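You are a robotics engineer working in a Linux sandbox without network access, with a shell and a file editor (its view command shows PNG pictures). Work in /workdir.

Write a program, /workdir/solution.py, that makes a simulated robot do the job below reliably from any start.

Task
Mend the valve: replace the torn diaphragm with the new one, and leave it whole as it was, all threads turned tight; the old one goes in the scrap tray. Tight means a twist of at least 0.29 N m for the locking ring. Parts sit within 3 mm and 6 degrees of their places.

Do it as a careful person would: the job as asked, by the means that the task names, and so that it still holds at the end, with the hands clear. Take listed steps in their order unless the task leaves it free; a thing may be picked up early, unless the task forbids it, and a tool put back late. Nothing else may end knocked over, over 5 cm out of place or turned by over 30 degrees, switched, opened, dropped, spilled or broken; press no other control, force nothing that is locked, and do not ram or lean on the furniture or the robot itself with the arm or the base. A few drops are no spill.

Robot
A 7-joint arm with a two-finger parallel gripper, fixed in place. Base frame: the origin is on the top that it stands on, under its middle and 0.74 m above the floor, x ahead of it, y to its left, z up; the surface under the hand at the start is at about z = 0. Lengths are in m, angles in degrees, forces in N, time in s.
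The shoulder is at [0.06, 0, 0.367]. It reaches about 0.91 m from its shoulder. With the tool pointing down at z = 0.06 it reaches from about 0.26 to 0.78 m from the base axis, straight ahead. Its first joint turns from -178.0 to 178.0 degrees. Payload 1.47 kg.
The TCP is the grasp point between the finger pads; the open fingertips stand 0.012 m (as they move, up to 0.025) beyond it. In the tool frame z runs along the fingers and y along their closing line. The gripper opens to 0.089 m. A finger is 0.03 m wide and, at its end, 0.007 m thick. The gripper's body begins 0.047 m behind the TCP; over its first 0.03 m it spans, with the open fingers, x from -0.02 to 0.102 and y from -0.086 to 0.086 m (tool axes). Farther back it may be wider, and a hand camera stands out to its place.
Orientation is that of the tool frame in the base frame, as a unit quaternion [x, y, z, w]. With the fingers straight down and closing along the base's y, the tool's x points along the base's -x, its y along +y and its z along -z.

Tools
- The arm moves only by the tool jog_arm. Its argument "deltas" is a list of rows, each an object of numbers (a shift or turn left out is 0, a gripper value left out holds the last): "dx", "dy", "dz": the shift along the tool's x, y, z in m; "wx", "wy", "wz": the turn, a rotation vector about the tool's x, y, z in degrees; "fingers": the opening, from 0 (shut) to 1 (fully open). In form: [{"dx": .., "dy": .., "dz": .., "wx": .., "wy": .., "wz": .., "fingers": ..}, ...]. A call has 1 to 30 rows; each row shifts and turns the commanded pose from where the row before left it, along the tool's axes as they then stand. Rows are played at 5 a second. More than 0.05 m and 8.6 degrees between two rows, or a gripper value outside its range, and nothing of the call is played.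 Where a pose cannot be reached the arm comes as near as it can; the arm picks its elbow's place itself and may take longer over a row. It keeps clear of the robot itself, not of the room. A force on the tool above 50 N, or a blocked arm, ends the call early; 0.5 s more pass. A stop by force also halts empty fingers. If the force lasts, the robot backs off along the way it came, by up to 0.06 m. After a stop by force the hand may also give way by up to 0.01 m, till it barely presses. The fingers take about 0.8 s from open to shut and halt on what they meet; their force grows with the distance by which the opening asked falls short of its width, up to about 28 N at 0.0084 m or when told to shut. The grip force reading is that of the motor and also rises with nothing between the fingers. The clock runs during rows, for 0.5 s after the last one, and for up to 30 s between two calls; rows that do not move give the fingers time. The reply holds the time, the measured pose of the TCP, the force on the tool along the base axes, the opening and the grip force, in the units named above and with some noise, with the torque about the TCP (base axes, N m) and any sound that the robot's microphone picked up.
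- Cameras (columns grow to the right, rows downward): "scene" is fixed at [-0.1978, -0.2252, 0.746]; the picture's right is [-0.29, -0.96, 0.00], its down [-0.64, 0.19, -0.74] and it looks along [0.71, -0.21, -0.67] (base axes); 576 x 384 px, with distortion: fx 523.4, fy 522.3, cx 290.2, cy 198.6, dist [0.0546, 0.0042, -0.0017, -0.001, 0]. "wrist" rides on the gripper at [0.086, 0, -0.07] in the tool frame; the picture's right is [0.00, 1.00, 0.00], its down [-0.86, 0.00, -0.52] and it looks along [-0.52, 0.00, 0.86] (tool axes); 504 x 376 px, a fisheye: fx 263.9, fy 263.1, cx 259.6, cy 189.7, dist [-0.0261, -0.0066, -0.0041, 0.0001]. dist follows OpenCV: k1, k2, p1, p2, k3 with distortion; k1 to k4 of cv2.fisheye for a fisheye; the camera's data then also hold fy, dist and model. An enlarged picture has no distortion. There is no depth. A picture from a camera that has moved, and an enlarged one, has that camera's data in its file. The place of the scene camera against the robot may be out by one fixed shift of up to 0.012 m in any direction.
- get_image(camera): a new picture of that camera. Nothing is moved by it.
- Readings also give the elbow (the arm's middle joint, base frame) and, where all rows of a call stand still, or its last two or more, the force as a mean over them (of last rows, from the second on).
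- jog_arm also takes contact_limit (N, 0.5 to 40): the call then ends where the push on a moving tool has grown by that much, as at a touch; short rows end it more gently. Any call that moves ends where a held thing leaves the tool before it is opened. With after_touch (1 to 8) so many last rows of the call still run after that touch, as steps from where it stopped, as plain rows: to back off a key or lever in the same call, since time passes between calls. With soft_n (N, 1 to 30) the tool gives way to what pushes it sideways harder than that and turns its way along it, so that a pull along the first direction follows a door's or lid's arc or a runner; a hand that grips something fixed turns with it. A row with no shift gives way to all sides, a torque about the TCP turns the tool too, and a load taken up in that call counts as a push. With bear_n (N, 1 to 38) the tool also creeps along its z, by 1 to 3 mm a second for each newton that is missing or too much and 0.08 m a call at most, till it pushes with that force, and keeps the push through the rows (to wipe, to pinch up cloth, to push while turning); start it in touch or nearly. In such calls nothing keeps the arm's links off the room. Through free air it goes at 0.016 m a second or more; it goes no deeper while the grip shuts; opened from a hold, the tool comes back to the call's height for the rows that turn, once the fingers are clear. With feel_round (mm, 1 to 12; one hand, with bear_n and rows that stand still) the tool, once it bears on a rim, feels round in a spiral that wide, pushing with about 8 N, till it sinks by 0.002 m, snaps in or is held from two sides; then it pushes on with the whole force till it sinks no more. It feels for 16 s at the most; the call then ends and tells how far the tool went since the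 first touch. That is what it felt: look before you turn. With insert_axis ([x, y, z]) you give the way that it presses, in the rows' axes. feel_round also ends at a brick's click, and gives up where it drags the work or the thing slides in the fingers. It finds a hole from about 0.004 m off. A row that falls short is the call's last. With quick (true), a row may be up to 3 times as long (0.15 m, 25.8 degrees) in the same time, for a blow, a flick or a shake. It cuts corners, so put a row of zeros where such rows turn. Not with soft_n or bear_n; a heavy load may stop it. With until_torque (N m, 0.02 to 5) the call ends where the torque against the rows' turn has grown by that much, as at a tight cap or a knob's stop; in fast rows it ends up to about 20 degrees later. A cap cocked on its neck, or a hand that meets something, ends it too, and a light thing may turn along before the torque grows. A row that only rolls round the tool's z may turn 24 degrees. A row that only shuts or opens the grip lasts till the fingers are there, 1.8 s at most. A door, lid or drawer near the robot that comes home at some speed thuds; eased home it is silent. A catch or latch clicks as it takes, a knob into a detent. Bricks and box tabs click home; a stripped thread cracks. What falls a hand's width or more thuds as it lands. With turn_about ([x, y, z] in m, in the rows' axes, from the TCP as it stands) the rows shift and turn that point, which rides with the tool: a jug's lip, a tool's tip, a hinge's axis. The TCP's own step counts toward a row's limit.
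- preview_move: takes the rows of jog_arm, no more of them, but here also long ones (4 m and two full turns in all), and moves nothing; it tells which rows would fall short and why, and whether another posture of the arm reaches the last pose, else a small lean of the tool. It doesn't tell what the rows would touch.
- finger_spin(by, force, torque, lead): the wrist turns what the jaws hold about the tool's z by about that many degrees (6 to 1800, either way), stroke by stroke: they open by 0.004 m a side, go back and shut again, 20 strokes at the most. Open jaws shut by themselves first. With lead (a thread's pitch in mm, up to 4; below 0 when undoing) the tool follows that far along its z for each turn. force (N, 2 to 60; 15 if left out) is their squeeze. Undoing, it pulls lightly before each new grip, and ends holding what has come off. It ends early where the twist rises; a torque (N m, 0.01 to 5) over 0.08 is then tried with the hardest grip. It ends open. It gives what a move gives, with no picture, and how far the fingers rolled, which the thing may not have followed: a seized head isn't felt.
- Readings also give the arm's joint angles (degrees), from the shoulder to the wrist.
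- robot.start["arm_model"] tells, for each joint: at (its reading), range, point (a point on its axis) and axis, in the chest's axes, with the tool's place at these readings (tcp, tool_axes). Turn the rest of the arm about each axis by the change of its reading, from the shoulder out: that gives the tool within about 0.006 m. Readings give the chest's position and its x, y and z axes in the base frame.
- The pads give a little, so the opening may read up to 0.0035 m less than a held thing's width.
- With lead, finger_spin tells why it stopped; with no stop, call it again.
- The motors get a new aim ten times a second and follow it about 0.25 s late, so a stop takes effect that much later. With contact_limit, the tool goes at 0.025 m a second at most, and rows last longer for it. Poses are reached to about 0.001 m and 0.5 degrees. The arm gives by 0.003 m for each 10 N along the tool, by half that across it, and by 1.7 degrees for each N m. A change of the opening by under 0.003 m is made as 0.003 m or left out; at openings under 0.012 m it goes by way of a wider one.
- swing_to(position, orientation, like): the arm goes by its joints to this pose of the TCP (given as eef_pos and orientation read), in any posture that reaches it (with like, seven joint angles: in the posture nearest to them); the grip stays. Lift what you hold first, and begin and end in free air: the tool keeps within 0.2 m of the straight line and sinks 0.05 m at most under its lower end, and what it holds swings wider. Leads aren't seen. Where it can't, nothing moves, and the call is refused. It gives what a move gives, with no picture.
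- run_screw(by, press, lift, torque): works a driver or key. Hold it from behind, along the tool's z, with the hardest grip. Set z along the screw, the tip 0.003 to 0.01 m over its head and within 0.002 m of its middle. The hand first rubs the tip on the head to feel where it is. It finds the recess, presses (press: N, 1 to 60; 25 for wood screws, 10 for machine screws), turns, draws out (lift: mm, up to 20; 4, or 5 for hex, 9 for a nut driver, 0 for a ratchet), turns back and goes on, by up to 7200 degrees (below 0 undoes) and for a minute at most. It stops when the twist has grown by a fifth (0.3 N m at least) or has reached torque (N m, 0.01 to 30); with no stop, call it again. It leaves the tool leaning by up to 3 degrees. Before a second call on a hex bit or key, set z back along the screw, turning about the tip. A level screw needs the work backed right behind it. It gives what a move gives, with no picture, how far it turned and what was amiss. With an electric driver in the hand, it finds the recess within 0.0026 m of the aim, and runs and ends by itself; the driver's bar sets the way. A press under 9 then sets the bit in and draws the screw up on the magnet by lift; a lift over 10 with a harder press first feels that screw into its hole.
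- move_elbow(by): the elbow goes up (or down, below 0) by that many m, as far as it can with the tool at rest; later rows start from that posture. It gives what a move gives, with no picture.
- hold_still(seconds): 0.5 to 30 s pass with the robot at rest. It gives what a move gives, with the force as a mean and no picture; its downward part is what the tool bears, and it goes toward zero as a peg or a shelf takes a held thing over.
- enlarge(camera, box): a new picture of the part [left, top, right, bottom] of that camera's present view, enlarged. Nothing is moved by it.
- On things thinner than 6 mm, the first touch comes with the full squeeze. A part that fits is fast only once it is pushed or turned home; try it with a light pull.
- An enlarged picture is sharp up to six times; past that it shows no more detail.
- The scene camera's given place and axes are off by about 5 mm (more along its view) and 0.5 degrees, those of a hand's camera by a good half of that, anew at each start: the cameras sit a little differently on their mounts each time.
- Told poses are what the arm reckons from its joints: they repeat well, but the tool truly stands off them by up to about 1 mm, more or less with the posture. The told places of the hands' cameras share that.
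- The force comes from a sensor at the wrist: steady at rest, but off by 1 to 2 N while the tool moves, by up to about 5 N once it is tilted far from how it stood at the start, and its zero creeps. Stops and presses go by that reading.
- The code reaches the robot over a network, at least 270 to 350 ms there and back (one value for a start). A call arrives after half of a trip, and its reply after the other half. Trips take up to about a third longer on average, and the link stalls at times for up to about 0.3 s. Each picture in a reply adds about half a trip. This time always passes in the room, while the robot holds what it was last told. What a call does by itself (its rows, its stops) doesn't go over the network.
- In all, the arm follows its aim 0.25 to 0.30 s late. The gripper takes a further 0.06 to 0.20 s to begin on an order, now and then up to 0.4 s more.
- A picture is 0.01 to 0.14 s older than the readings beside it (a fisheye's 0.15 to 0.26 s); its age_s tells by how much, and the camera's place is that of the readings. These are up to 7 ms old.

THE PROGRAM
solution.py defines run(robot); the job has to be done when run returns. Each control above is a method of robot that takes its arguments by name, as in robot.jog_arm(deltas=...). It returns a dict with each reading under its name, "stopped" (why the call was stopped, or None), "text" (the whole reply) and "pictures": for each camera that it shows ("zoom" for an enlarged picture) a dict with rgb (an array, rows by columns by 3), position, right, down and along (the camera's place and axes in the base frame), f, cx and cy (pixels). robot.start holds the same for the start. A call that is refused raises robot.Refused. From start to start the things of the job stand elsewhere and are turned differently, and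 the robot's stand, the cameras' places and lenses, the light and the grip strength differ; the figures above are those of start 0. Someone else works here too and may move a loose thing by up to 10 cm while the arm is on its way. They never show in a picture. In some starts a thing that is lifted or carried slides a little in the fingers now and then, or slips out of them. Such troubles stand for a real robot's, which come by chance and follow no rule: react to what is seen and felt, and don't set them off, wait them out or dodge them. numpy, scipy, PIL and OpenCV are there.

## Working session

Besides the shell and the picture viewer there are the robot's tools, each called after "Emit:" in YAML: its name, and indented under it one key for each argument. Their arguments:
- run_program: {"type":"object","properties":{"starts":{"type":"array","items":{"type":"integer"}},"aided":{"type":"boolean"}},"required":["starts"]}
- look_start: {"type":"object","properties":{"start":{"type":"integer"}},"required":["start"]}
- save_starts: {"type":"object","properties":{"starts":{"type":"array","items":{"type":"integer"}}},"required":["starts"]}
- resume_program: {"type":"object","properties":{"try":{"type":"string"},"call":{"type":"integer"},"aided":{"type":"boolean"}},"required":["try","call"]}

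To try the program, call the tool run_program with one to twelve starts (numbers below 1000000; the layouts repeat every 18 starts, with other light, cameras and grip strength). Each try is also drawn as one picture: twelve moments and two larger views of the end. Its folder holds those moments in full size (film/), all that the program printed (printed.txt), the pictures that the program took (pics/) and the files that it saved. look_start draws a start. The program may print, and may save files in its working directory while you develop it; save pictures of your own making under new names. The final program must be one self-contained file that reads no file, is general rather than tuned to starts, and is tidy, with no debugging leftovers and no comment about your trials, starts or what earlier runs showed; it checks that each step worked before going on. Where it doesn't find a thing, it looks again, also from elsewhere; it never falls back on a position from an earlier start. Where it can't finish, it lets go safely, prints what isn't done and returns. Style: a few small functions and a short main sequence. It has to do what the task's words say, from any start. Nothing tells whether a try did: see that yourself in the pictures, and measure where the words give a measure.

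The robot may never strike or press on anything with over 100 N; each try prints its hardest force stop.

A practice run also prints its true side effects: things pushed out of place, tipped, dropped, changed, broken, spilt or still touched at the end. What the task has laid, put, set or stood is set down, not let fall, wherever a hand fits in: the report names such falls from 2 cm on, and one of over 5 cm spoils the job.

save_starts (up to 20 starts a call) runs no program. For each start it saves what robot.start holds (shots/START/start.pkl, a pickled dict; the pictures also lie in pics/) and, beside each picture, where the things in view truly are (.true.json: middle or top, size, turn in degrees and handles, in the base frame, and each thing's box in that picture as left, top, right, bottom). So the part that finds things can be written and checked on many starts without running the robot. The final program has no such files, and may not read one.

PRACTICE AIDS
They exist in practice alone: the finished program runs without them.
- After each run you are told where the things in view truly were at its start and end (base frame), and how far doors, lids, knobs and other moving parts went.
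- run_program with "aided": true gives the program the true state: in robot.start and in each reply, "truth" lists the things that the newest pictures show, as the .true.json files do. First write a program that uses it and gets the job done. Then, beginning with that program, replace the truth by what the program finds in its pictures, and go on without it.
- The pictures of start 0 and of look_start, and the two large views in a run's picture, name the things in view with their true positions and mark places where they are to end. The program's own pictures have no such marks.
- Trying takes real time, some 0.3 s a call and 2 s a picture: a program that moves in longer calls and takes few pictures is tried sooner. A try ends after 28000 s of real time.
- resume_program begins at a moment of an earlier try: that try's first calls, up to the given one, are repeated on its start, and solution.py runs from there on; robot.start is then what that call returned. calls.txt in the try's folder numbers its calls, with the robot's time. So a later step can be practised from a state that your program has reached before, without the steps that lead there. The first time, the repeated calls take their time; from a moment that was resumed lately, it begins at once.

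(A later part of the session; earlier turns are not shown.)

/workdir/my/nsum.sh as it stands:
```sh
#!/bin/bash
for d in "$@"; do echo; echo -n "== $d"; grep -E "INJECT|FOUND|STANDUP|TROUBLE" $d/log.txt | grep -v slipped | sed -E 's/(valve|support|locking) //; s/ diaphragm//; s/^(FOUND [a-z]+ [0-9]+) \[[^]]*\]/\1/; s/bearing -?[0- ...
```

```bash
cd /workdir; sed -n 420,800p my/core.py
```

```text
# ---------------------------------------------------------------- the arm

def pointing_down(yaw, point):
    """The tool's turn for working at a point: straight down, or leaning where that is too far or too near."""
    beyond = apart(point, 0) - np.clip(apart(point, 0), 0.275, 0.745)
    lean = np.clip(beyond / 0.26, -0.5, 0.5) * unit(np.cross(point, UP))
    return Rot.from_rotvec(lean) * Rot.from_euler('z', yaw, degrees=True) * Rot.from_quat([0, 1, 0, 0])


def pitch(angle):
    """A turn of the hand about its closing line, which raises the camera."""
    return Rot.from_euler('y', angle, degrees=True)


def outwards(point, spin=0):
    """The tool's turn at a point, spun from the wrist's mid-turn, where the camera is away from the robot."""
    return pointing_down(bearing(point) + 180 + spin, point)


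def in_reach(hand):
    """Whether the arm's length and the wrist's turn allow a pose of the hand."""
    wrist = Pose(hand.world(-0.247 * UP), hand.rot)
    x, y, z = wrist.local(SHOULDER)
    roll = (bearing(hand.pos) - bearing(hand.rot.apply([1, 0, 0])) + 180) % 360 - 180
    return np.hypot(np.hypot(x, y) - 0.076, z) < 0.635 and apart(wrist.pos, 0) > 0.265 and abs(roll) < 165


def lookout(point):
    """The place high over the table that is nearest to a point and easy to reach."""
    return unit(point * FLAT) * np.clip(apart(point, 0), 0.33, 0.68) + LOOKOUT * UP


class Arm:
    """The robot's controls, in the base frame."""

    def __init__(self, robot):
        self.robot, self.reply = robot, robot.start
        self.aim = self.start = self.tool
        self.mount = np.zeros(6)
        self.held = self.lost_at = None

    @property
    def tool(self):
        return Pose(self.reply['eef_pos'], Rot.from_quat(self.reply['orientation']))

    @property
    def width(self):
        return self.reply['gripper_width']

    @property
    def wound_up(self):
        """Whether the upper arm or the forearm has rolled far from the relaxed posture."""
        return max(abs(self.reply['joint angles'][joint]) for joint in (2, 4)) > 25

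    def jog(self, rows, **options):
        """Play rows. True if a guard among the options stopped them."""
        self.reply = self.robot.jog_arm(deltas=rows, **options)
        stopped = self.reply['stopped']
        if stopped or 'bear_n' in options:
            turned = 'bear_n' in options or any(row.get('wz') for row in rows)
            self.aim = Pose(self.tool.pos, self.tool.rot if turned else self.aim.rot)
        if 'out of reach' in self.reply['text']:
            self.aim = self.tool
            raise Trouble('the arm does not reach there')
        if self.held and abs(self.width - self.held.width) > 0.004:
            part, self.held, self.lost_at = self.held, None, self.tool.pos
            raise Trouble(f'the {part.name} slipped out of the fingers')
        if stopped and 'asked' not in stopped and 'feel_round' not in options:
            raise Trouble(f'the arm was stopped: {stopped}')
        return bool(stopped)

    def move(self, pos=None, rot=None, step=0.03, turn=8, **guard):
        """Go straight to a pose. True if a guard stopped the move."""
        goal = Pose(self.aim.pos if pos is None else pos, self.aim.rot if rot is None else rot)
        shift, twist = goal.pos - self.aim.pos, (self.aim.rot.inv() * goal.rot).as_rotvec(degrees=True)
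        count = int(np.ceil(max(np.linalg.norm(shift) / step, np.linalg.norm(twist) / turn) - 1e-3))
        twist = np.where(abs(twist) < 1e-3, 0, twist)
        rows = []
        for i in range(count):
            now = self.aim.rot * Rot.from_rotvec(twist * i / count, degrees=True)
            values = np.r_[now.inv().apply(shift), twist] / count
            rows.append(dict(zip(('dx', 'dy', 'dz', 'wx', 'wy', 'wz'), values.tolist())))
        self.aim = goal
        return any(self.jog(rows[i:i + 30], **guard) for i in range(0, count, 30))

    def settle(self, pos, within=0.4 * MM):
        """Go to a point, and take out what the joints' play leaves over."""
        self.move(pos)
        for _ in range(6):
            error = pos - self.tool.pos
            if apart(error, 0) < within and abs(error[2]) < MM:
                break
            self.move(self.aim.pos + 0.6 * error, step=0.01)

    def lower_to(self, height, step=2 * MM, force=3):
        """Go straight down to a height. True if the tool touched something on the way."""
        return self.move(self.aim.pos + (height - self.tool.pos[2]) * UP, step=step, contact_limit=force)

    def rise_to(self, height):
        if height > self.aim.pos[2] + MM:
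            self.move(self.aim.pos * FLAT + height * UP, step=0.01 if self.held else 0.02)

    def fingers(self, opening):
        if opening:
            self.held = None
        self.jog([{'fingers': opening / 0.089}])

    def swing(self, pos, yaw):
        """Go to a place high over the table in a relaxed posture, after rising as far as this posture allows."""
        with suppress(Trouble):
            self.rise_to(LOOKOUT)
        rot, roll = pointing_down(yaw, pos), (bearing(pos) - yaw) % 360 - 180
        try:
            self.reply = self.robot.swing_to(position=pos.tolist(), orientation=rot.as_quat().tolist(),
                                             like=[float(bearing(pos)), 0, 0, 110, 0, 70, float(roll)])
            self.aim = self.tool
        except self.robot.Refused:
            self.move(pos, rot)

    def picture(self):
        return View(self.robot.get_image(camera='wrist')['pictures']['wrist'], self.mount)

    def zoom(self, point, half):
        """An enlarged picture of what lies within half of a point, taken with the hand camera at rest."""
        lens = self.robot.start['pictures']['wrist']
        size = np.array(lens['rgb'].shape[1::-1])
        for _ in range(3):
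            self.reply = self.robot.hold_still(seconds=0.5)
            since = self.tool * self.start.inv()
            axes = {name: since.rot.apply(lens[name]) for name in ('right', 'down', 'along')}
            camera = View({**lens, **axes, 'position': since.world(lens['position'])}, self.mount)
            middle, span = np.clip(camera.project(point), 0, size), max(half / camera.pixel(point), 42)
            box = np.clip([middle - span, middle + span], 0, size).astype(int).ravel().tolist()
            view = View(self.robot.enlarge(camera='wrist', box=box)['pictures']['zoom'], self.mount)
            if np.linalg.norm(view.eye - camera.eye) < 0.8 * MM:
                break
        return view


# ---------------------------------------------------------------- the bench

class Bench:
    """What is known of the things on the table, and how to get about among them."""

    def __init__(self, robot):
        self.arm = Arm(robot)
        self.valve = self.tray = self.overview = None
        self.yaw = 0.0          # the hand's usual turn, with its camera on the valve's open side
        self.places = {}        # the last known pose of each part that is neither held nor lost
        self.in_hand = None     # the held part's pose in the tool's frame
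        self.shunned = []       # spots on the table that are better not used again
        self.blocked = []       # poses of the hand that it could not get down to

    def in_valve(self, part):
        return part in self.places and apart(self.places[part].pos, self.valve) < 0.02

    def in_tray(self, pose):
        return (abs(self.tray.local(pose.pos)[:2]) < TRAY_SIZE / 2 - 0.015).all()

    def obstacles(self, but=None):
        """Upright cylinders round all that is known to stand about: (middle of the top, radius)."""
        foot = self.valve * FLAT
        things = [(self.valve + BODY.height * UP, BODY.radius)]
        things += [(foot + s * heading(self.yaw + 90) + top * UP, radius)
                   for s in np.arange(-0.11, 0.12, 0.02) for top, radius in ((0.02, 0.045), (0.062, 0.022))]
        things += [(self.tray.world(np.r_[TRAY_SIZE * [x, y] * 0.46, TRAY_RIM]), 0.008)
                   for x, y, _ in grid(1, 0.2).reshape(-1, 3) if max(abs(x), abs(y)) > 0.9]
        return things + [(part.shape.middle(pose) + part.shape.height / 2 * UP, part.shape.radius)
                         for part, pose in self.places.items() if part is not but]

    def travel(self, pos, rot):
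        """Go to a pose, over all that is known to stand about. True if the hand met something on the way down."""
        arm = self.arm
        arm.rise_to(pos[2])
        if apart(pos, arm.aim.pos) > 0.01 or (rot * arm.aim.rot.inv()).magnitude() > 0.1:
            hanging = self.in_hand.pos[2] if arm.held else Jaws(arm.width).tip
            arm.rise_to(max(top[2] for top, _ in self.obstacles()) + hanging + 0.015)
        height = arm.aim.pos[2]
        over, *down = [lookout(pos), pos * FLAT + 0.2 * UP, pos] if height > 0.3 else [pos * FLAT + height * UP, pos]
        arm.move(over, rot)
        return any(arm.move(point, step=0.01, contact_limit=5) for point in down)

    def room(self, part, hand):
        """How far the open hand at a pose stays clear of all but the part; 6 mm count as plenty."""
        if any(apart(hand.pos, other.pos) < 0.004 and (hand.rot * other.rot.inv()).magnitude() < 0.3
               for other in self.blocked):
            return -1
        tops, radii = map(np.array, zip(*self.obstacles(but=part)))
        x, y, z = hand.local(tops).T
        half, tip = self.arm.width / 2, Jaws(self.arm.width).tip
        boxes = [(-0.015, 0.015, half + 0.01, tip + 0.003), (-0.018, 0.018, half + 0.03, tip - 0.025),
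                 (-0.025, 0.102, 0.086, -0.047)]
        gaps = [np.maximum(np.hypot(x - np.clip(x, back, front), y - np.clip(y, -side, side)) - radii, z - end)
                for back, front, side, end in boxes]
        return min(np.min(gaps), 0.006)

    def roomiest_grip(self, part, tcp):
        """The turn and shift of the hand, as near to the usual as may be, that leave it room round a part."""
        if self.in_valve(part):
            return pointing_down(self.yaw, tcp), 0 * UP
        rots = [pointing_down(self.yaw + turn, tcp) for turn in sorted(range(-45, 136, 15), key=abs)]
        asides = (0,) if part is RING else (0, 0.006, -0.006, 0.01, -0.01)
        hands = [Pose(tcp + rot.apply([aside, 0, 0]), rot) for aside in asides for rot in rots]
        best = max(hands, key=lambda hand: (in_reach(hand), round(self.room(part, hand) - apart(hand.pos, tcp) / 4, 3)))
        return best.rot, (best.pos - tcp) * FLAT

    def clearance(self, points, height=0.0):
        """How far points are from all that is known to stand about and to reach over a height."""
        tops, radii = map(np.array, zip(*self.obstacles()))
        return np.min(apart(points[..., None, :], tops) - radii + (tops[:, 2] < height), axis=-1)

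    def free_spot(self, distance=0.0, tipping=False):
        """A bare spot on the valve's open side, at about that distance from it. It has a free lane to the
        valve, or, for a hand that is to tip outwards there, towards the robot."""
        spots = self.valve * FLAT + grid(0.45, 0.015).reshape(-1, 3)
        depth, reach = (self.valve - spots) @ heading(self.yaw), apart(spots, 0)
        nearest, farthest = (0.48, 0.63) if tipping else (0.34, 0.71)
        spots = spots[(0.12 < depth) & (depth < 0.33) & (nearest < reach) & (reach < farthest)]
        spots = spots[self.clearance(spots) > 0.065]
        if not len(spots):
            raise Trouble('there is no room on the table')

        def cost(spot):
            end = spot - 0.14 * unit(spot) if tipping else self.valve + 0.09 * unit(spot - self.valve)
            tight = max(0.05 - self.clearance(np.linspace(spot, end, 9)).min(), 0)
            bad = 2 * clutter(self.overview, spot) + sum(apart(spot, other) < 0.07 for other in self.shunned)
            return abs(apart(spot, self.valve) - distance) + (20 if tipping else 3) * tight + bad
        return min(spots, key=cost)

    def in_the_way(self, part, pose):
        """What may hide a part at a pose from the camera."""
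        things = [(BODY, Pose(self.valve))]
        things += [(other.shape, place) for other, place in self.places.items() if other is not part]
        near = [(shape, place) for shape, place in things if apart(place.pos, pose.pos) < 0.08]
        return [(Jaws(self.arm.width), self.arm.tool), *near]

    def inspect(self, part, guess, side=3 * MM, rise=0.5 * MM, tilt=2):
        """Take a close picture of a part near a guess, and note where it is. None if it isn't there."""
        view = self.arm.zoom(part.shape.middle(guess), part.shape.radius + 0.016)
        pose, share = locate(view, part.shape, guess, side, rise, tilt, self.in_the_way(part, guess))
        if share > part.shape.proof and right_colour(view, part, pose):
            self.places[part] = pose
            return pose

    def look_from_above(self, *points):
        """Take the hand high up, as nearly over a point as it safely goes; of several, over the farthest."""
        back = heading(self.yaw)
        places = [lookout(point - max((point - self.valve) @ back - 0.1, 0) * back) for point in points]
        pos = max(places, key=lambda place: apart(place, self.arm.tool.pos))
        if self.arm.wound_up:
            self.arm.swing(lookout(self.arm.tool.pos), self.yaw)
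        self.arm.rise_to(LOOKOUT)
        self.arm.move(pos, pointing_down(self.yaw, pos))

    def lookouts(self, around):
        """Look down on one patch of the table after another, round a point."""
        for shift in [0 * UP, *(0.24 * heading(self.yaw + np.array([180.0, 120, -120, 60, -60, 0])))]:
            self.look_from_above(around + shift)
            yield (around + shift) * FLAT

    def nooks(self):
        """Spots where a part doesn't stand out: the ledges of the valve's board, beside other parts, and the valve."""
        board = Pose(self.valve * FLAT, Rot.from_euler('z', self.yaw, degrees=True))
        ledges = [[x, y, BOARD_HEIGHT] for x in (-0.04, 0.04) for y in (0.0, -0.08, 0.08)]
        parts = [pose.pos * FLAT for part, pose in self.places.items() if not self.in_valve(part)]
        return [*board.world(np.array(ledges)), *parts, self.valve + 0.003 * UP]


# ---------------------------------------------------------------- lost parts

def recognise(bench, part, spot):
    """The pose in which a close picture best shows the part near a spot, or None, and its likeness."""
    fits = lying_poses(bench.arm.zoom(spot, 0.06), part, spot, bench.in_the_way(part, Pose(spot)))
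    free = [pose for pose in fits if bench.clearance(part.shape.middle(pose), 2 * spot[2]) > -0.005]
    best = max(free, key=fits.get, default=None)
    return best, fits.get(best)


def sighting(bench, part, spot):
    """{pose: likeness} if the part shows near a spot from two places, else {}."""
    first, likeness = recognise(bench, part, spot)
    if first:
        middle = part.shape.middle(first)
        bench.look_from_above(*(middle + 0.08 * heading(np.arange(0.0, 360, 45))))
        second, again = recognise(bench, part, middle * FLAT + spot * UP)
        if second and apart(middle, part.shape.middle(second)) < 7 * MM:
            return {second: (likeness + again) / 2}
    return {}


def sightings(bench, part, around):
    """Look for a part on the table round a point, under other parts, in the valve, and at last in the nooks."""
    hideouts = [pose.pos * FLAT for other, pose in bench.places.items() if covers(other, part) and pose.pos[2] < 0.02]
    for patch in bench.lookouts(around):
        view = bench.arm.zoom(patch, 0.2)
        bench.tray = find_tray(view, patch) or bench.tray
        for spot in lumps(view, patch, part.shape.radius, bench.obstacles())[:3]:
            yield sighting(bench, part, spot)
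        for spot in filter(view.shows, [*hideouts, bench.valve + part.seat * UP]):
            if bench.inspect(part, Pose(spot), side=6 * MM, rise=2 * MM):
                yield {bench.places[part]: np.inf}
    for spot in bench.nooks():
        bench.look_from_above(spot + 0.05 * heading(bench.yaw))
        yield sighting(bench, part, spot)


def search(bench, part, around):
    """Find a part that isn't where it was expected; take the first sure sighting, or else the best."""
    bench.arm.lost_at, found = around, {}
    bench.places.pop(part, None)
    for more in sightings(bench, part, around):
        found |= more
        if max(found.values(), default=0) > part.likeness:
            break
    if not found:
        raise Trouble(f'the {part.name} cannot be found')
    bench.places[part] = max(found, key=found.get)


# ---------------------------------------------------------------- the survey

def find_valve(bench):
    """Find the valve and its open side, and bring the hand over it."""
    arm, pictures = bench.arm, bench.arm.robot.start['pictures']

    def views():
        yield from (View(pictures[camera]) for camera in ('wrist', 'scene'))
        for angle in (0.0, -50.0, 50.0):
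            arm.swing(0.42 * heading(angle) + 0.4 * UP, angle + 45)
            yield arm.picture()

    for view in views():
        for guess in candidates(view, WHOLE_VALVE, [Pose([0.4, 0, SEAT_HEIGHT])], 0.54)[:1]:
            pose, share = locate(view, WHOLE_VALVE, guess, 2 * MM, 3 * MM, 0.1)
            if share < 0.42:
                continue
            yaw = pipe_bearing(view, pose.pos) - 90
            bench.yaw = yaw + 180 * (heading(yaw) @ (pose.pos - pictures['scene']['position']) < 0)
            arm.swing(pose.pos * FLAT - 0.06 * heading(bench.yaw) + 0.4 * UP, bench.yaw)
            bench.overview = arm.picture()
            guess = candidates(bench.overview, WHOLE_VALVE, [pose], 0.06)[0]
            pose, share = locate(arm.zoom(guess.pos + 0.02 * UP, 0.06), WHOLE_VALVE, guess, 4 * MM, 3 * MM, 0.5)
            if share > 0.45:
                bench.valve = pose.pos
                return
    raise Trouble('the valve cannot be found')


def calibrate(bench):
    """Look at the valve from several sides; work out where it is and how the hand camera sits."""
    arm, middle, sightings = bench.arm, 0.03 * UP, []
    for turn, height in ((0, 0.17), (-45, 0.085), (80, 0.085), (0, 0.085)):
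        pos = bench.valve + height * UP
        arm.move(pos, pointing_down(bench.yaw + turn, pos), step=0.02)
        view = arm.zoom(bench.valve + 0.02 * UP, 0.05)
        pose, share = locate(view, WHOLE_VALVE, Pose(bench.valve), 4 * MM, 3 * MM, 0.5)
        if share < 0.45:
            raise Trouble('the valve cannot be made out from close by')
        bench.valve = pose.pos
        sightings.append((view.picture, (pose.world(middle) - view.eye) @ view.axes))

    def misfit(x):
        views = [(View(picture, x[:6]), seen) for picture, seen in sightings]
        errors = [view.eye + view.axes @ seen - middle - [*x[6:], SEAT_HEIGHT] for view, seen in views]
        return np.r_[np.ravel(errors) / (0.2 * MM), x[:3] / (3 * MM), x[3:6] / np.radians(0.3)]
    best = least_squares(misfit, np.r_[arm.mount, bench.valve[:2]], x_scale=MM).x
    arm.mount, bench.valve = best[:6], np.r_[best[6:], SEAT_HEIGHT]


def survey(bench):
    """Find the valve, the tray and the new diaphragm."""
    find_valve(bench)
    view = bench.overview
    others = bench.lookouts(bench.valve)
    while True:
        bench.tray = bench.tray or find_tray(view, bench.valve)
        if NEW not in bench.places:
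            guesses = candidates(view, NEW.shape, [Pose(bench.valve * FLAT)], 0.42)[:4]
            any(bench.inspect(NEW, guess, rise=3 * MM, tilt=0.1) for guess in guesses)
```

```bash
cd /workdir; sed -n 800,1170p my/core.py
```

```text
            any(bench.inspect(NEW, guess, rise=3 * MM, tilt=0.1) for guess in guesses)
        if bench.tray and NEW in bench.places:
            break
        if next(others, None) is None:
            raise Trouble('the scrap tray or the new diaphragm cannot be found')
        view = bench.arm.picture()
    calibrate(bench)
    bench.places.update({part: Pose(bench.valve + part.seat * UP) for part in (TORN, PLATE, SPRING, BONNET, RING)})
    bench.places[NEW] = Pose(bench.places[NEW].pos * FLAT)


# ---------------------------------------------------------------- handling parts

def grip_point(part, foot):
    return foot + (part.tips + Jaws(part.width).tip) * UP


def toppled_grips(part, pose):
    """Ways to grip a toppled part, the best first: the hand's pose, and how far to spin and to tip the hand
    afterwards. One that is upside down is brought onto its side; one that can't be tipped is only turned outwards."""
    waist, tip = pose.world(part.shape.waist * UP), Jaws(2 * part.shape.radius).tip
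    floor = max(pose.pos[2] - part.shape.dip(pose.tilt), 0)
    if pose.tilt > 160:
        ways = [(turn, 0, 180 - part.toppled[0]) for turn in range(0, 360, 45)]
    else:
        turns = (0, 180, 90, -90) if abs(pose.tilt - 90) < 10 else (0, 180)
        ways = [(0, 0, pose.tilt - left) for left in (40, part.shape.topples - 14)]
        ways += [(turn, min(turn, 120), 0) for turn in turns]
    for turn, spin, needed in ways:
        rot = pointing_down(bearing(pose.axis) + 180 + turn, waist) * pitch(-np.clip(needed - 55, 0, 30))
        for aside in (0, 0.007, -0.007, 0.012, -0.012):
            tcp = waist - rot.apply([aside, 0, tip - 0.008])
            lowest = tcp + rot.apply([0.015, 0, tip])
            yield Pose(tcp + max(floor + 0.002 - lowest[2], 0) * UP, rot), spin, np.clip(needed, 0, 55)


def draw_out(bench):
    """Draw a gripped part out from under the pipe or the valve, if it lies that close."""
    arm, back = bench.arm, heading(bench.yaw)
    depth, along = (arm.aim.pos - bench.valve) @ np.c_[back, heading(bench.yaw + 90)]
    if arm.aim.pos[2] < SEAT_HEIGHT and abs(depth) < 0.055 and abs(along) < 0.14:
        arm.move(arm.aim.pos + 0.02 * np.sign(depth) * back + 0.003 * UP, step=0.005, contact_limit=8)


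def stand_up(bench, part):
    """Carry a toppled part to a free spot, and there tip it back towards its foot."""
    arm, pose, opening = bench.arm, bench.places.pop(part), 2 * part.shape.radius + 0.012
    arm.fingers(opening)
    grip, spin, tipping = max(toppled_grips(part, pose),
                              key=lambda way: (in_reach(way[0]), min(bench.room(part, way[0]), 4 * MM)))
    spot = bench.free_spot(tipping=True)
    bench.shunned.append(spot)
    arm.swing(lookout(grip.pos), bearing(grip.pos) + 180)
    bench.travel(grip.pos * FLAT + 0.18 * UP, outwards(grip.pos))
    try:
        if bench.travel(grip.pos, grip.rot):
            bench.blocked.append(grip)
            arm.rise_to(arm.aim.pos[2] + 2 * MM)
        arm.fingers(0)
        if arm.width < 0.003:
            raise Trouble(f'the fingers missed the toppled {part.name}')
        draw_out(bench)
        arm.rise_to(0.16)
        arm.move(rot=outwards(grip.pos))
        arm.lost_at = spot
        arm.move(spot + 0.16 * UP, outwards(spot, spin))
        arm.move(spot + 0.08 * UP, outwards(spot, spin) * pitch(tipping))
        arm.lower_to(0.015, step=3 * MM, force=4)
    finally:
        arm.fingers(opening)
        arm.rise_to(0.16)
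        arm.move(rot=outwards(arm.aim.pos))


def crowding(bench, part):
    """Another part that sits on or round this one, or that stands too near for it to be stood up."""
    place = bench.places[part]
    for other, pose in bench.places.items():
        gap = apart(pose.pos, part.shape.middle(place)) - other.shape.radius
        if other is not part and not bench.in_valve(other) and not bench.in_tray(pose) and pose.tilt < TOPPLED:
            if gap < 0 and covers(other, part) or gap < part.shape.radius + 0.015 and place.tilt > TOPPLED:
                return other


def uncover(bench, part):
    """Find a part if it is lost, clear other parts away from it, and stand it up if it is toppled."""
    for _ in range(6):
        if part not in bench.places:
            search(bench, part, bench.arm.lost_at)
        other, place = crowding(bench, part), bench.places[part]
        if other:
            if other.seat > part.seat and place.tilt < TOPPLED:
                bench.places[other] = Pose(place.pos + (other.seat - part.seat) * UP)
            park(bench, other)
            search(bench, part, place.pos)
        elif place.tilt > TOPPLED:
            stand_up(bench, part)
        else:
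            return place
    raise Trouble(f'the {part.name} cannot be got at')


def reach_round(bench, part):
    """Bring the open fingers round a part, following it if it has been moved."""
    arm, opening = bench.arm, part.opening
    for _ in range(5):
        expected = uncover(bench, part)
        tcp = grip_point(part, expected.pos)
        clear = (part.shape.height - part.tips + 0.012 + 0.025 * (part is RING and bench.in_valve(part))) * UP
        if abs(arm.width - opening) > 0.003:
            arm.fingers(opening)
        rot, aside = bench.roomiest_grip(part, tcp)
        blocked = bench.travel(tcp + aside + clear, rot)
        pose = None if blocked else bench.inspect(part, expected, side=5 * MM)
        if pose is None:
            search(bench, part, expected.pos)
            continue
        centring = (bench.valve - pose.pos) * FLAT / 2 * (apart(pose.pos, bench.valve) < 3 * MM)
        tcp = grip_point(part, pose.pos + aside + centring)
        arm.settle(tcp + clear)
        if arm.lower_to(tcp[2], step=4 * MM):
            bench.blocked.append(arm.aim)
            opening = part.width + 0.008
        elif bench.inspect(part, pose) and apart(bench.places[part].pos, pose.pos) < 1.5 * MM:
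            arm.settle(tcp)
            return
        arm.rise_to(tcp[2] + clear[2])
    raise Trouble(f'the fingers cannot get round the {part.name}')


def take(bench, part):
    """Get a part into the hand, from the table or out of the valve."""
    arm = bench.arm
    if arm.held is part:
        return
    reach_round(bench, part)
    arm.fingers(0)
    if abs(arm.width - part.width) > 0.003:
        raise Trouble(f'the fingers missed the {part.name}')
    seen = arm.tool.inv() * bench.places[part]
    bench.in_hand = Pose(seen.pos * [1, 0, 1], pitch(np.degrees(np.arctan2(seen.axis[0], seen.axis[2]))))
    if part is RING and bench.in_valve(part):
        unscrew(bench)
    arm.held = part
    del bench.places[part]
    draw_out(bench)


def look_at_load(bench):
    """See how the held part sits in the fingers, for it may have slid."""
    arm, part = bench.arm, bench.arm.held
    guess = arm.tool * bench.in_hand
    shape = Squeezed(part.shape, arm.width / STEM) if part in (NEW, TORN) else part.shape
    view = arm.zoom(part.shape.middle(guess), part.shape.radius + 0.016)
    for side, tilt in ((0.4 * MM, 3), (3 * MM, 8)):
        pose, share = locate(view, shape, guess, side, 7 * MM, tilt, [(Jaws(arm.width), arm.tool)])
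        if share > 0.4:
            bench.in_hand = arm.tool.inv() * pose
            return


def is_seated(bench, part):
    """Whether a picture shows the part level in its place in the valve."""
    home = Pose(bench.valve + part.seat * UP)
    pose = bench.inspect(part, home, side=MM, rise=3 * MM, tilt=4)
    if not pose or apart(pose.pos, home.pos) > 2.5 * MM or pose.tilt > 4:
        return False
    if abs(pose.pos - home.pos)[2] > 1.7 * MM + 0.08 * part.shape.vagueness:
        return False
    bench.places[part] = Pose(pose.pos * FLAT + home.pos[2] * UP)
    return True


def let_go(bench):
    """Open the fingers and draw them up off the part."""
    arm, part = bench.arm, bench.arm.held
    bench.places[part] = Pose((arm.tool * bench.in_hand).pos)
    arm.fingers(part.opening)
    arm.rise_to(arm.aim.pos[2] + part.shape.height - part.tips + 0.015)


def set_down(bench, foot):
    """Lower the load till it stands at that point, let go, and see that it stays there."""
    arm, part = bench.arm, bench.arm.held
    rot = pointing_down(bench.yaw, foot)
    tcp = foot - rot.apply(bench.in_hand.pos)
    if not bench.travel(tcp + 0.008 * UP, rot):
        arm.lower_to(tcp[2] - 0.006, step=1.5 * MM)
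    if arm.tool.pos[2] > tcp[2] + 0.003:
        look_at_load(bench)
    if (arm.tool * bench.in_hand).pos[2] > foot[2] + 0.006:
        bench.shunned.append(foot)
        raise Trouble(f'something is in the way of the {part.name}')
    let_go(bench)
    if not bench.inspect(part, Pose(foot)):
        search(bench, part, foot)


def insert(bench, part):
    """Lower the held part into its place in the valve; the ring goes as far as its thread."""
    arm = bench.arm
    rot = pointing_down(bench.yaw, bench.valve)
    top = max(top[2] for top, _ in bench.obstacles())
    bench.travel(bench.valve * FLAT + (top + 0.01) * UP - rot.apply(bench.in_hand.pos), rot)
    look_at_load(bench)
    axis = np.mean([bench.places[guide].pos if guide else bench.valve for guide in GUIDES[part]], 0)
    rot, lean = arm.aim.rot, np.cross((arm.tool * bench.in_hand).axis, UP)
    if np.linalg.norm(lean) > np.radians(2):
        rot = Rot.from_rotvec(lean) * rot
    tcp = axis * FLAT + bench.valve[2] * UP - (rot * arm.aim.rot.inv() * arm.tool.rot).apply(bench.in_hand.pos)
    arm.move(tcp * FLAT + arm.aim.pos[2] * UP, rot)
    home = tcp[2] + part.seat + THREAD * (part is RING)
    if not arm.lower_to(tcp[2] + part.mouth + 0.003, step=5 * MM):
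        arm.settle(tcp + (part.mouth + 0.002) * UP)
        arm.lower_to(home - 0.003, step=1.5 * MM)
    if arm.tool.pos[2] > home + 1.2 * MM:
        arm.jog([{}] * 15, bear_n=5, soft_n=1)
    if arm.tool.pos[2] > home + 2 * MM:
        arm.jog([{}] * 15, bear_n=5, feel_round=3)
    if arm.tool.pos[2] > home + 2 * MM:
        raise Trouble(f'the {part.name} does not go home')


# ---------------------------------------------------------------- the thread

STROKE = (-35, 85)      # the hand's turns between which it works the ring
LEAD = PITCH * (STROKE[1] - STROKE[0]) / 360


def regrip_ring(bench, turn, height):
    """Open the fingers, turn the hand, and take the ring afresh."""
    arm = bench.arm
    arm.fingers(RING.opening)
    arm.move(rot=pointing_down(bench.yaw + turn, bench.valve), turn=8)
    arm.settle(bench.valve * FLAT + height * UP, within=0.6 * MM)
    arm.fingers(0)


def unscrew(bench):
    """Turn the ring back, stroke by stroke, till a light pull lifts it."""
    arm = bench.arm
    height = arm.tool.pos[2]
    free = grip_point(RING, bench.valve + (RING.seat + THREAD) * UP)[2]
    for _ in range(14):
        regrip_ring(bench, STROKE[0], height)
        height = min(height + LEAD, free + LEAD)
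        arm.move(arm.aim.pos * FLAT + height * UP, pointing_down(bench.yaw + STROKE[1], bench.valve))
        if height > free - LEAD:
            if not arm.move(arm.aim.pos + 0.005 * UP, step=MM, contact_limit=4):
                return
            arm.move(arm.aim.pos * FLAT + height * UP)
    raise Trouble('the locking ring does not come off')


def screw_down(bench):
    """Turn the ring back till its thread drops in, then on till the twist shows it tight."""
    arm = bench.arm
    end = grip_point(RING, bench.valve + RING.seat * UP)[2]
    height, arm.held = end + THREAD, None
    bench.places[RING] = Pose(bench.valve + (RING.seat + THREAD) * UP)
    arm.jog([{'wz': -STROKE[1] / 10}] * 10, bear_n=3)
    for _ in range(14):
        regrip_ring(bench, STROKE[1], height)
        height = max(height - LEAD, end - LEAD)
        if arm.move(arm.aim.pos * FLAT + height * UP, pointing_down(bench.yaw + STROKE[0], bench.valve),
                    turn=4 if height < end + LEAD else 8, until_torque=0.3):
            break
    twists = [0.0]
    for _ in range(12):
        arm.move(rot=arm.aim.rot * Rot.from_euler('z', 1.5, degrees=True))
        twists.append(arm.reply['torque'][2])
        if min(twists[-2:]) > TIGHT:
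            return
    raise Trouble('the locking ring does not get tight')


# ---------------------------------------------------------------- the job

def park(bench, part):
    """Stand a part on the table; the outer ones go farther off, so that the others needn't pass over them."""
    take(bench, part)
    set_down(bench, bench.free_spot(0.24 if part in (RING, BONNET) else 0))
    if bench.in_valve(part):
        raise Trouble(f'the {part.name} is still in the valve')


def scrap(bench, part):
    """Lay a part in the scrap tray."""
    arm = bench.arm
    take(bench, part)

    def target():
        spots = bench.tray.world(grid(1, 0.25).reshape(-1, 3) * [0.012, 0.025, 0])
        return min(spots, key=lambda spot: apart(spot, bench.tray.pos) + 5 * max(apart(spot, 0), 0.745))
    over = target() + 0.13 * UP
    bench.travel(over, pointing_down(bench.yaw, over))
    bench.tray = find_tray(arm.picture(), over) or bench.tray
    set_down(bench, target())
    arm.rise_to(over[2])
    bench.tray = find_tray(arm.picture(), over) or bench.tray
    if not bench.in_tray(bench.places[part]) or bench.places[part].tilt > TOPPLED:
        raise Trouble(f'the {part.name} is not in the tray')


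def fit(bench, part):
    """Put a part into the valve, and see that it sits right."""
    take(bench, part)
    insert(bench, part)
    if part is RING:
        screw_down(bench)
        bench.arm.fingers(RING.opening)
        bench.arm.rise_to(bench.valve[2] + 0.09)
        bench.arm.move(rot=pointing_down(bench.yaw, bench.valve))
    else:
        let_go(bench)
    if not is_seated(bench, part):
        raise Trouble(f'the {part.name} does not sit right')


def back_off(bench):
    """Draw the hand up out of the work, with its load if it has one."""
    arm = bench.arm
    if not arm.held and arm.reply['grip_force'] > 3:
        arm.fingers(min(arm.width + 0.016, 0.089))
    arm.rise_to(0.15)


def persist(bench, step, part, tries=4):
    """Do a step; back off and try again where it fails."""
    for _ in range(tries - 1):
        try:
            return step(bench, part)
        except (Trouble, bench.arm.robot.Refused) as trouble:
            print(f'Trying again, as {trouble}.')
            back_off(bench)
    step(bench, part)


def leave(bench):
    """Put down what the hand holds, and take it clear."""
    back_off(bench)
    if bench.arm.held:
        set_down(bench, bench.free_spot())
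    bench.arm.rise_to(0.22)


def run(robot):
    bench = Bench(robot)
    steps = [(park, RING), (park, BONNET), (park, SPRING), (park, PLATE), (scrap, TORN),
             (fit, NEW), (fit, PLATE), (fit, SPRING), (fit, BONNET), (fit, RING)]
    try:
        survey(bench)
        while steps:
            persist(bench, *steps[0])
            steps.pop(0)
        print('The valve is mended.')
    except (Trouble, robot.Refused) as trouble:
        left = ', '.join(f'{step.__name__} the {part.name}' for step, part in steps)
        print(f'Stopped, as {trouble}. Not done: {left}.')
    try:
        leave(bench)
    except (Trouble, robot.Refused) as trouble:
        print(f'The hand may not be clear, as {trouble}.')
```

```bash
cd /workdir; my/nsum.sh runs/039_*; echo; cat my/dev.py; cat my/sec.sh; cat my/resume.py
```

```text
== runs/039_start182
plate park carry 5/9 | F plate 190 t180 err [-0 -0 0] true [-80 -99 7] 180 | SU | F plate 215 t178 err [6 -7 -5] true [-227 -61 13] 132 | SU | F plate 240 t134 err [-0 0 0] true [-271 -104 11] 134 | SU | F plate 265 t0 err [-0 0 0] true [-217 -40 7] 0
new fit carry 1/5 | F new 344 t0 err [1 -0 0] true [-98 4 11] 0
ring fit carry 5/8 | F ring 530 t0 err [0 -0 0] true [-229 22 12] 0

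== runs/039_start183
ring park carry 6/11 | F ring 108 t22 err [0 -1 -0] true [-77 -42 22] 23 | F new 121 t0 err [0 -1 0] true [-88 -12 11] 0 | F new 170 t0 err [0 -1 -0] true [-88 -12 11] 0 | F ring 210 t180 err [62 -61 -6] true [-69 -45 18] 13 | SU | T 314 the ring cannot be found | NOTFOUND ring 314  true [-195 -201 30] 90 | T 408 the ring cannot be found | NOTFOUND ring 408  true [-195 -201 30] 90 | T 496 the ring cannot be found | N

== runs/039_start184
ring park carry 8/11 | F ring 111 t180 err [0 -0 0] true [-184 -138 12] 180 | SU | F ring 136 t89 err [1 -0 0] true [-123 -2 30] 90 | SU | F ring 161 t0 err [0 -0 0] true [-124 -59 12] 0
bonnet park carry 5/9 | F bonnet 209 t0 err [0 0 -0] true [-136 143 21] 0
torn scrap down 6/9 | F torn 314 t0 err [0 0 -0] true [29 -230 15] 0 | T 347 the arm does not reach there | NOTFOUND new 347  true [-232 -263 11] 0 | T 348 the arm does not reach there | NOTFOUND new 348  true [-232 -263 11] 0 | T 349 the arm does not reach there | NOTFOUND new 349  true [-232 -263 11] 0 | T 350 the arm does not reach there | NOTFOUND new 350  true [-232 -263 11] 0

== runs/039_start185
plate park carry 0/6 | F plate 196 t180 err [-0 -1 -0] true [-123 111 7] 180 | SU | F plate 221 t135 err [-0 -1 0] true [-193 -68 11] 135 | SU | F plate 246 t0 err [0 -1 0] true [-194 -58 7] 0
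torn scrap down 7/9 | T 308 the arm does not reach there | NOTFOUND torn 308  true [28 -230 15] 0 | F torn 317 t0 err [-0 -2 -1] true [28 -230 15] 0

== runs/039_start186
ring park carry 10/11 | F ring 111 t180 err [0 0 -0] true [-225 -54 12] 180 | SU | F ring 164 t90 err [1 -0 -1] true [-131 -20 30] 90 | SU | F ring 189 t0 err [1 0 0] true [-172 -52 12] 0
plate park up 1/4 | F plate 312 t0 err [0 -0 1] true [-0 0 77] 0
new fit down 6/8 | F new 404 t0 err [0 0 0] true [-0 -0 77] 0

== runs/039_start187
bonnet park carry 1/7 | F bonnet 138 t160 err [-34 -73 -102] true [-0 -0 125] 0 | SU | F bonnet 163 t110 err [0 -1 -0] true [-225 -228 19] 110 | SU | F bonnet 188 t0 err [-0 -0 -0] true [-279 -70 21] 0
spring park carry 1/5 | F spring 255 t91 err [-0 1 -0] true [-407 149 12] 90 | SU | F spring 280 t87 err [0 -1 -0] true [-282 -148 12] 90 | SU | F spring 305 t0 err [-8 9 -8] true [-228 -212 15] 137
plate fit up 8/10 | F plate 453 t0 err [0 -0 0] true [-164 -178 7] 0

== runs/039_start188
ring park carry 3/11 | F ring 125 t162 err [0 0 -0] true [-37 -128 21] 162 | SU | F ring 151 t180 err [1 1 -0] true [-202 -238 12] 180 | SU | T 264 the ring cannot be found | NOTFOUND ring 264  true [-240 -141 30] 90 | T 359 the ring cannot be found | NOTFOUND ring 359  true [-240 -141 30] 90 | T 450 the ring cannot be found | NOTFOUND ring 450  true [-240 -141 30] 90

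== runs/039_start189
ring park down 9/12 | F ring 111 t0 err [0 -0 0] true [-197 44 12] 0
torn scrap carry 8/9 | F torn 246 t0 err [1 -0 -1] true [77 -228 15] 0 | F new 285 t0 err [0 -0 -0] true [-121 -6 11] 0
plate fit carry 8/13 | F plate 353 t0 err [0 -0 0] true [-81 -100 7] 0
spring fit up 3/10 | F spring 420 t0 err [-0 -0 -1] true [-145 -302 7] 0
ring fit up 12/13 | F ring 530 t0 err [0 -1 0] true [-183 33 12] 0

== runs/039_start190
spring park down 2/10 | F spring 227 t90 err [0 -0 -0] true [-122 -16 12] 90 | SU | F spring 252 t0 err [-5 7 -9] true [-281 -171 16] 140
torn scrap carry 2/9 | F torn 407 t131 err [-0 0 0] true [116 -73 11] 131 | SU | F torn 433 t131 err [0 -0 -0] true [-315 -91 11] 131 | SU | F torn 458 t0 err [0 -0 0] true [-333 -16 11] 0
new fit up 1/9 | F new 524 t0 err [-0 -0 0] true [-80 -207 11] 0
spring fit carry 0/5 | F spring 618 t0 err [-0 0 -0] true [-94 -9 7] 180
bonnet fit carry 4/7 | F bonnet 697 t110 err [-0 -0 0] true [-143 75 19] 110 | SU | F bonnet 722 t0 err [0 0 -0] true [-119 -186 21] 0
ring fit carry 2/8 | F ring 802 t0 err [-0 0 0] true [-137 -72 12] 0

== runs/039_start191
ring park carry 3/11 | F ring 114 t0 err [0 0 0] true [-143 -42 12] 0
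bonnet park carry 3/9 | F bonnet 179 t5 err [-0 -0 0] true [-72 -125 23] 5
spring park down 6/10 | F spring 243 t0 err [-0 -0 -0] true [-125 -6 7] 0
torn scrap down 3/9 | F torn 330 t0 err [-0 -1 -1] true [52 -225 15] 0
spring fit up 3/10 | F spring 462 t0 err [-1 -0 -1] true [-127 -2 7] 0

== runs/039_start192
ring park carry 4/11 | F ring 107 t0 err [-0 0 -0] true [-72 -8 12] 0
bonnet park carry 7/10 | F bonnet 165 t0 err [-0 0 -1] true [-92 -256 21] 0
plate fit up 7/10 | F plate 351 t0 err [-0 0 -0] true [-235 -291 7] 0
spring fit carry 3/13 | F spring 526 t89 err [-1 3 -0] true [-121 -248 12] 90 | F spring 594 t89 err [-1 2 -0] true [-121 -248 12] 90 | SU | F spring 619 t91 err [-0 0 -0] true [-122 -131 12] 90 | SU | F spring 644 t0 err [-0 0 -1] true [-216 -129 7] 0 | F ring 726 t1 err [-0 0 0] true [-156 51 12] 0

== runs/039_start193
ring park carry 4/11 | F ring 196 t89 err [0 -0 -1] true [-78 -71 30] 90 | SU | T 311 the ring cannot be found | NOTFOUND ring 311  true [-115 -107 30] 90 | T 403 the ring cannot be found | NOTFOUND ring 403  true [-115 -107 30] 90 | T 491 the ring cannot be found | NOTFOUND ring 491  true [-115 -107 30] 90



# ======== development wrapper (not part of the final program)
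import pickle, traceback, sys
_T={}; _N=[0]; _LOG=open('log.txt','w'); _REC=[]; _B=[None]
def _log(*a): print(*a,file=_LOG,flush=True)
def _f(v): return '['+' '.join(f'{x*1000:.1f}' for x in v)+']'
def _foot(t):
    c=np.array(t['centre']); h={'locking ring':.024,'valve bonnet':.041,'valve spring':.014,'support plate':.014}.get(t['name'],.022); return c-[0,0,h/2]
DROP={}; NEAR=None; TOPPLE=0; STOP_AFTER=None; _RNG=[None]; _DONE=set()
def _inject(k):
    b=_B[0]; h=b.arm.held if b else None; rows=k['deltas']
    if not h or len(k)>1 or len(rows)<4 or np.hypot(rows[0].get('dx',0),rows[0].get('dy',0))<0.012: return k
    if _RNG[0] is None: _RNG[0]=np.random.default_rng(int(abs(b.valve[0])*1e7)+int(abs(b.arm.mount[0])*1e8))
    key=(h.name,_STEP[0])
    if key in _DONE: return k
    _DONE.add(key)
    if _RNG[0].random()>DROP.get(h.name.split()[-1],0): return k
    rg=_RNG[0]; n=len(rows); i=int(rg.integers(n//2,n-1) if _STEP[0]!='fit' else rg.integers(0,max(1,n//2))); rows=[dict(r) for r in rows[:i+2]]
    if NEAR:
        a,g=b.arm.tool.pos*FLAT,b.arm.aim.pos*FLAT; L=apart(a,g); d=rg.uniform(*NEAR); go=min(d,L) if apart(a,b.valve)<0.02 else max(L-d,0.001); m=int(np.ceil(go/0.03))
        st=b.arm.tool.rot.inv().apply(unit(g-a)*go/m); rows=[dict(dx=st[0],dy=st[1],dz=st[2]) for _ in range(m)]+[{'fingers':min(1,(h.width+0.012)/0.089)},{},{}]
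        up=b.arm.tool.rot.inv().apply(UP*0.025); rows+=[dict(dx=up[0],dy=up[1],dz=up[2]),{},{},{'fingers':0}]
        _log('INJECT',h.name,_STEP[0],'d',round(d,3),'call',_N[0]); return dict(deltas=rows)
    if rg.random()<TOPPLE:
        a=float(rg.choice([-8,8])); m=int(rg.integers(4,7)); ax='wy'
        rows=rows[:i+1]+[{'dz':-0.02}]+[{ax:a}]*m+[{},{'fingers':min(1,(h.width+0.02)/0.089)},{},{}]+[{ax:-a}]*m+[{'fingers':0}]
    else: rows[i]['fingers']=min(1,(h.width+0.012)/0.089); rows.append({'fingers':0})
    _log('INJECT',h.name,'row',i,'of',len(k['deltas'])); return dict(deltas=rows)
_STEP=[None]; _SPOT=[None]
class _Proxy:
    def __init__(s,r): s.r=r; s.start=r.start; s.Refused=r.Refused; s.note(r.start); s.t=0
    def note(s,r):
        for t in r.get('truth') or []:
            if 'centre' not in t: continue
            o=_T.get(t['name']); _T[t['name']]=t
            b=_B[0]; held=b.arm.held if b else None
            if o and not (held and held.name==t['name']) and t['name']!='locking ring' and (np.abs(np.array(o['centre'])-t['centre']).max()>0.0025 or abs(o['tilt']-t['tilt'])>2):
                _log(f"      MOVED {t['name']} {_f(_foot(o))}->{_f(_foot(t))} tilt {t['tilt']}")
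    def __getattr__(s,n):
        def f(**k):
            k0=k
            if n=='jog_arm': k=_inject(k)
            r=getattr(s.r,n)(**k); _N[0]+=1
            if k is not k0: r=dict(r,stopped='the held thing left the tool')
            if 'eef_pos' in r:
                s.t=r['time']
                ex=[l for l in r['text'].split('\n') if l.split(':')[0] not in ('taken','time','eef_pos','orientation','force','mean force','torque','gripper_width','grip_force','joint angles','elbow','chest position','chest axes',"joints allow a turn about the tool's z of") and 'changed by as much' not in l and 'torque grew' not in l and 'of its own' not in l]
                o=' '.join(f'{a}={b}' for a,b in k.items() if a not in('deltas','position','orientation','like'))
                _log(f"   #{_N[0]} t{s.t} {sys._getframe(1).f_code.co_name if n!='jog_arm' else len(k['deltas'])} {o} p{_f(r['eef_pos'])} w{r['gripper_width']*1000:.1f} F{r['force']} M{r['torque'][2]} J{[int(a) for a in r['joint angles']]} {'STOP' if r['stopped'] else ''}",('NOTE '+' | '.join(ex)[:200]) if ex else '')
            s.note(r); return r
        return f
_locate=locate
def locate(view,shape,guess,side,rise,tilt,others=()):
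    pose,share=_locate(view,shape,guess,side,rise,tilt,others); k=dict(side=side,rise=rise,tilt=tilt,others=others)
    name=next((p.name for p in (TORN,NEW,PLATE,SPRING,BONNET,RING) if p.shape is getattr(shape,'shape',shape)),'body' if shape is BODY else 'whole')
    t=_T.get(name); fr=sys._getframe(1); who=[]
    while fr and len(who)<2:
        if fr.f_code.co_name not in('spot','inspect','<genexpr>','<listcomp>'): who.append(fr.f_code.co_name)
        fr=fr.f_back
    if who[0]=='lying_poses' and share<0.3: return pose,share
    _log(f"  SEE #{_N[0]} {name} {'<'.join(who)} share {share:.2f} at {_f(pose.pos)} tilt {pose.tilt:.1f} dguess {_f(pose.pos-guess.pos)}",f"err {_f(pose.world(getattr(shape,'shape',shape).height/2*UP)-t['centre'])} ttilt {t['tilt']}" if t else '')
    _REC.append(dict(spot=_SPOT[0],valve=_B[0].valve,yaw=_B[0].yaw,n=_N[0],name=name,who=who,cam={a:b for a,b in view.picture.items() if a!='rgb'},eye=view.eye,axes=view.axes,guess=(guess.pos,guess.rot.as_quat()),pose=(pose.pos,pose.rot.as_quat()),share=share,truth=t,squeeze=getattr(shape,'scale',[1,1])[1],
        k={a:b for a,b in k.items() if a!='others'},others=[(s.opening if isinstance(s,Jaws) else next((p.name for p in (TORN,NEW,PLATE,SPRING,BONNET,RING) if p.shape is s),'body'),q.pos,q.rot.as_quat()) for s,q in k.get('others',())]))
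    return pose,share
_persist=persist
def persist(bench,step,part,**k):
    _STEP[0]=step.__name__
    if STOP_AFTER==(step.__name__,part.name): raise Trouble('dev stop')
    _log('STEP',step.__name__,part.name,'call',_N[0]); return _persist(bench,step,part,**k)
_init=Bench.__init__
def _binit(s,r): _init(s,r); _B[0]=s
Bench.__init__=_binit
_cal=calibrate
def calibrate(b): _cal(b); _log('MOUNT',_f(b.arm.mount[:3]),np.degrees(b.arm.mount[3:]).round(2),'valve',_f(b.valve),'yaw',b.yaw)
_search=search
def _bsearch(b,part,around):
    _log('SEARCH',part.name,_N[0])
    try: _search(b,part,around)
    finally:
        t=_T.get(part.name); p=b.places.get(part)
        _log('FOUND' if p else 'NOTFOUND',part.name,_N[0],(f'{_f(p.pos)} tilt {p.tilt:.0f} bearing {bearing(p.axis):.0f} err '+_f(p.world(part.shape.height/2*UP)-t['centre'])) if p else '','true',_f(Pose(b.valve*FLAT,Rot.from_euler('z',b.yaw,degrees=True)).local(np.array(t['centre']))),t['tilt'])
search=_bsearch
_rec=recognise
def _brec(b,part,spot):
    p,l=_rec(b,part,spot); t=_T.get(part.name)
    _log('  RECOG',part.name,_N[0],_f(spot),'true' if apart(spot,np.array(t['centre']))<0.04 else 'false',(f'-> {l:.2f} tilt {p.tilt:.0f} err '+_f(part.shape.middle(p)-t['centre'])) if p else 'none'); return p,l
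_lp=lying_poses
def lying_poses(view,part,spot,others):
    _SPOT[0]=spot; fits=_lp(view,part,spot,others); t=_T.get(part.name)
    if fits:
        p=max(fits,key=fits.get); _log('  LIKE',part.name,_N[0],_f(spot),f'{fits[p]:.2f} tilt {p.tilt:.0f} err',_f(part.shape.middle(p)-t['centre']))
    return fits
recognise=_brec
_so=stands_out
_su=stand_up
def stand_up(b,part): _log('STANDUP',part.name,_N[0]); _su(b,part)
SLIDE=0; LATE=0; _SKIP=[0]
_rr=reach_round
def reach_round(b,part):
    _rr(b,part)
    if _RNG[0] is None: _RNG[0]=np.random.default_rng(int(abs(b.valve[0])*1e7)+int(abs(b.arm.mount[0])*1e8))
    if SLIDE and _RNG[0].random()<SLIDE and not (part is RING and b.in_valve(part)):
        d=_RNG[0].uniform(0.002,min(0.012,part.shape.height-part.tips-0.003)); b.arm.move(b.arm.aim.pos+d*UP); p=b.places[part]; b.places[part]=Pose(p.pos+d*UP,p.rot)
        _SKIP[0]=_STEP[0]=='fit' and _RNG[0].random()<LATE; _log('INJECT slide',part.name,round(d*1000,1),'late',_SKIP[0],_N[0])
_lal=look_at_load
def look_at_load(b):
    if _SKIP[0]: _SKIP[0]=0
    else: _lal(b)
_tinit=Trouble.__init__
def _ti(s,m): _tinit(s,m); _log('TROUBLE',_N[0],m)
Trouble.__init__=_ti
_run=run
def run(robot):
    try: _run(_Proxy(robot))
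    finally: pickle.dump(_REC,open('rec.pkl','wb')); _log('END',_N[0])
sec () 
{ 
    awk -v a="$2" -v b="$3" '{if(match($0,/#[0-9]+/)){n=substr($0,RSTART+1,RLENGTH-1)+0}} n>=a&&n<=b{print}' runs/$1/log.txt
}
def resumed(valve,mount,yaw,places,steps,lost=None):
    def go(robot):
        pics=robot.get_image(camera='wrist')['pictures']; robot.start={**robot.hold_still(seconds=0.5),'pictures':pics}
        b=Bench(robot); a=b.arm; a.mount=np.r_[np.array(mount[:3])*MM,np.radians(mount[3:])]; b.valve=np.array(valve)*MM; b.yaw=yaw
        a.lost_at=a.tool.pos; a.fingers(0.02); b.places={p:Pose(np.array(v)*MM if v else b.valve+p.seat*UP) for p,v in places.items()}
        b.look_from_above(b.valve); b.overview=a.picture(); b.tray=find_tray(b.overview,b.valve)
        try:
            for s in steps: persist(b,*s)
            print('The valve is mended.')
        except Trouble as t: print('Stopped',t)
        leave(b)
    return go
FITS=[(fit, NEW), (fit, PLATE), (fit, SPRING), (fit, BONNET), (fit, RING)]
```

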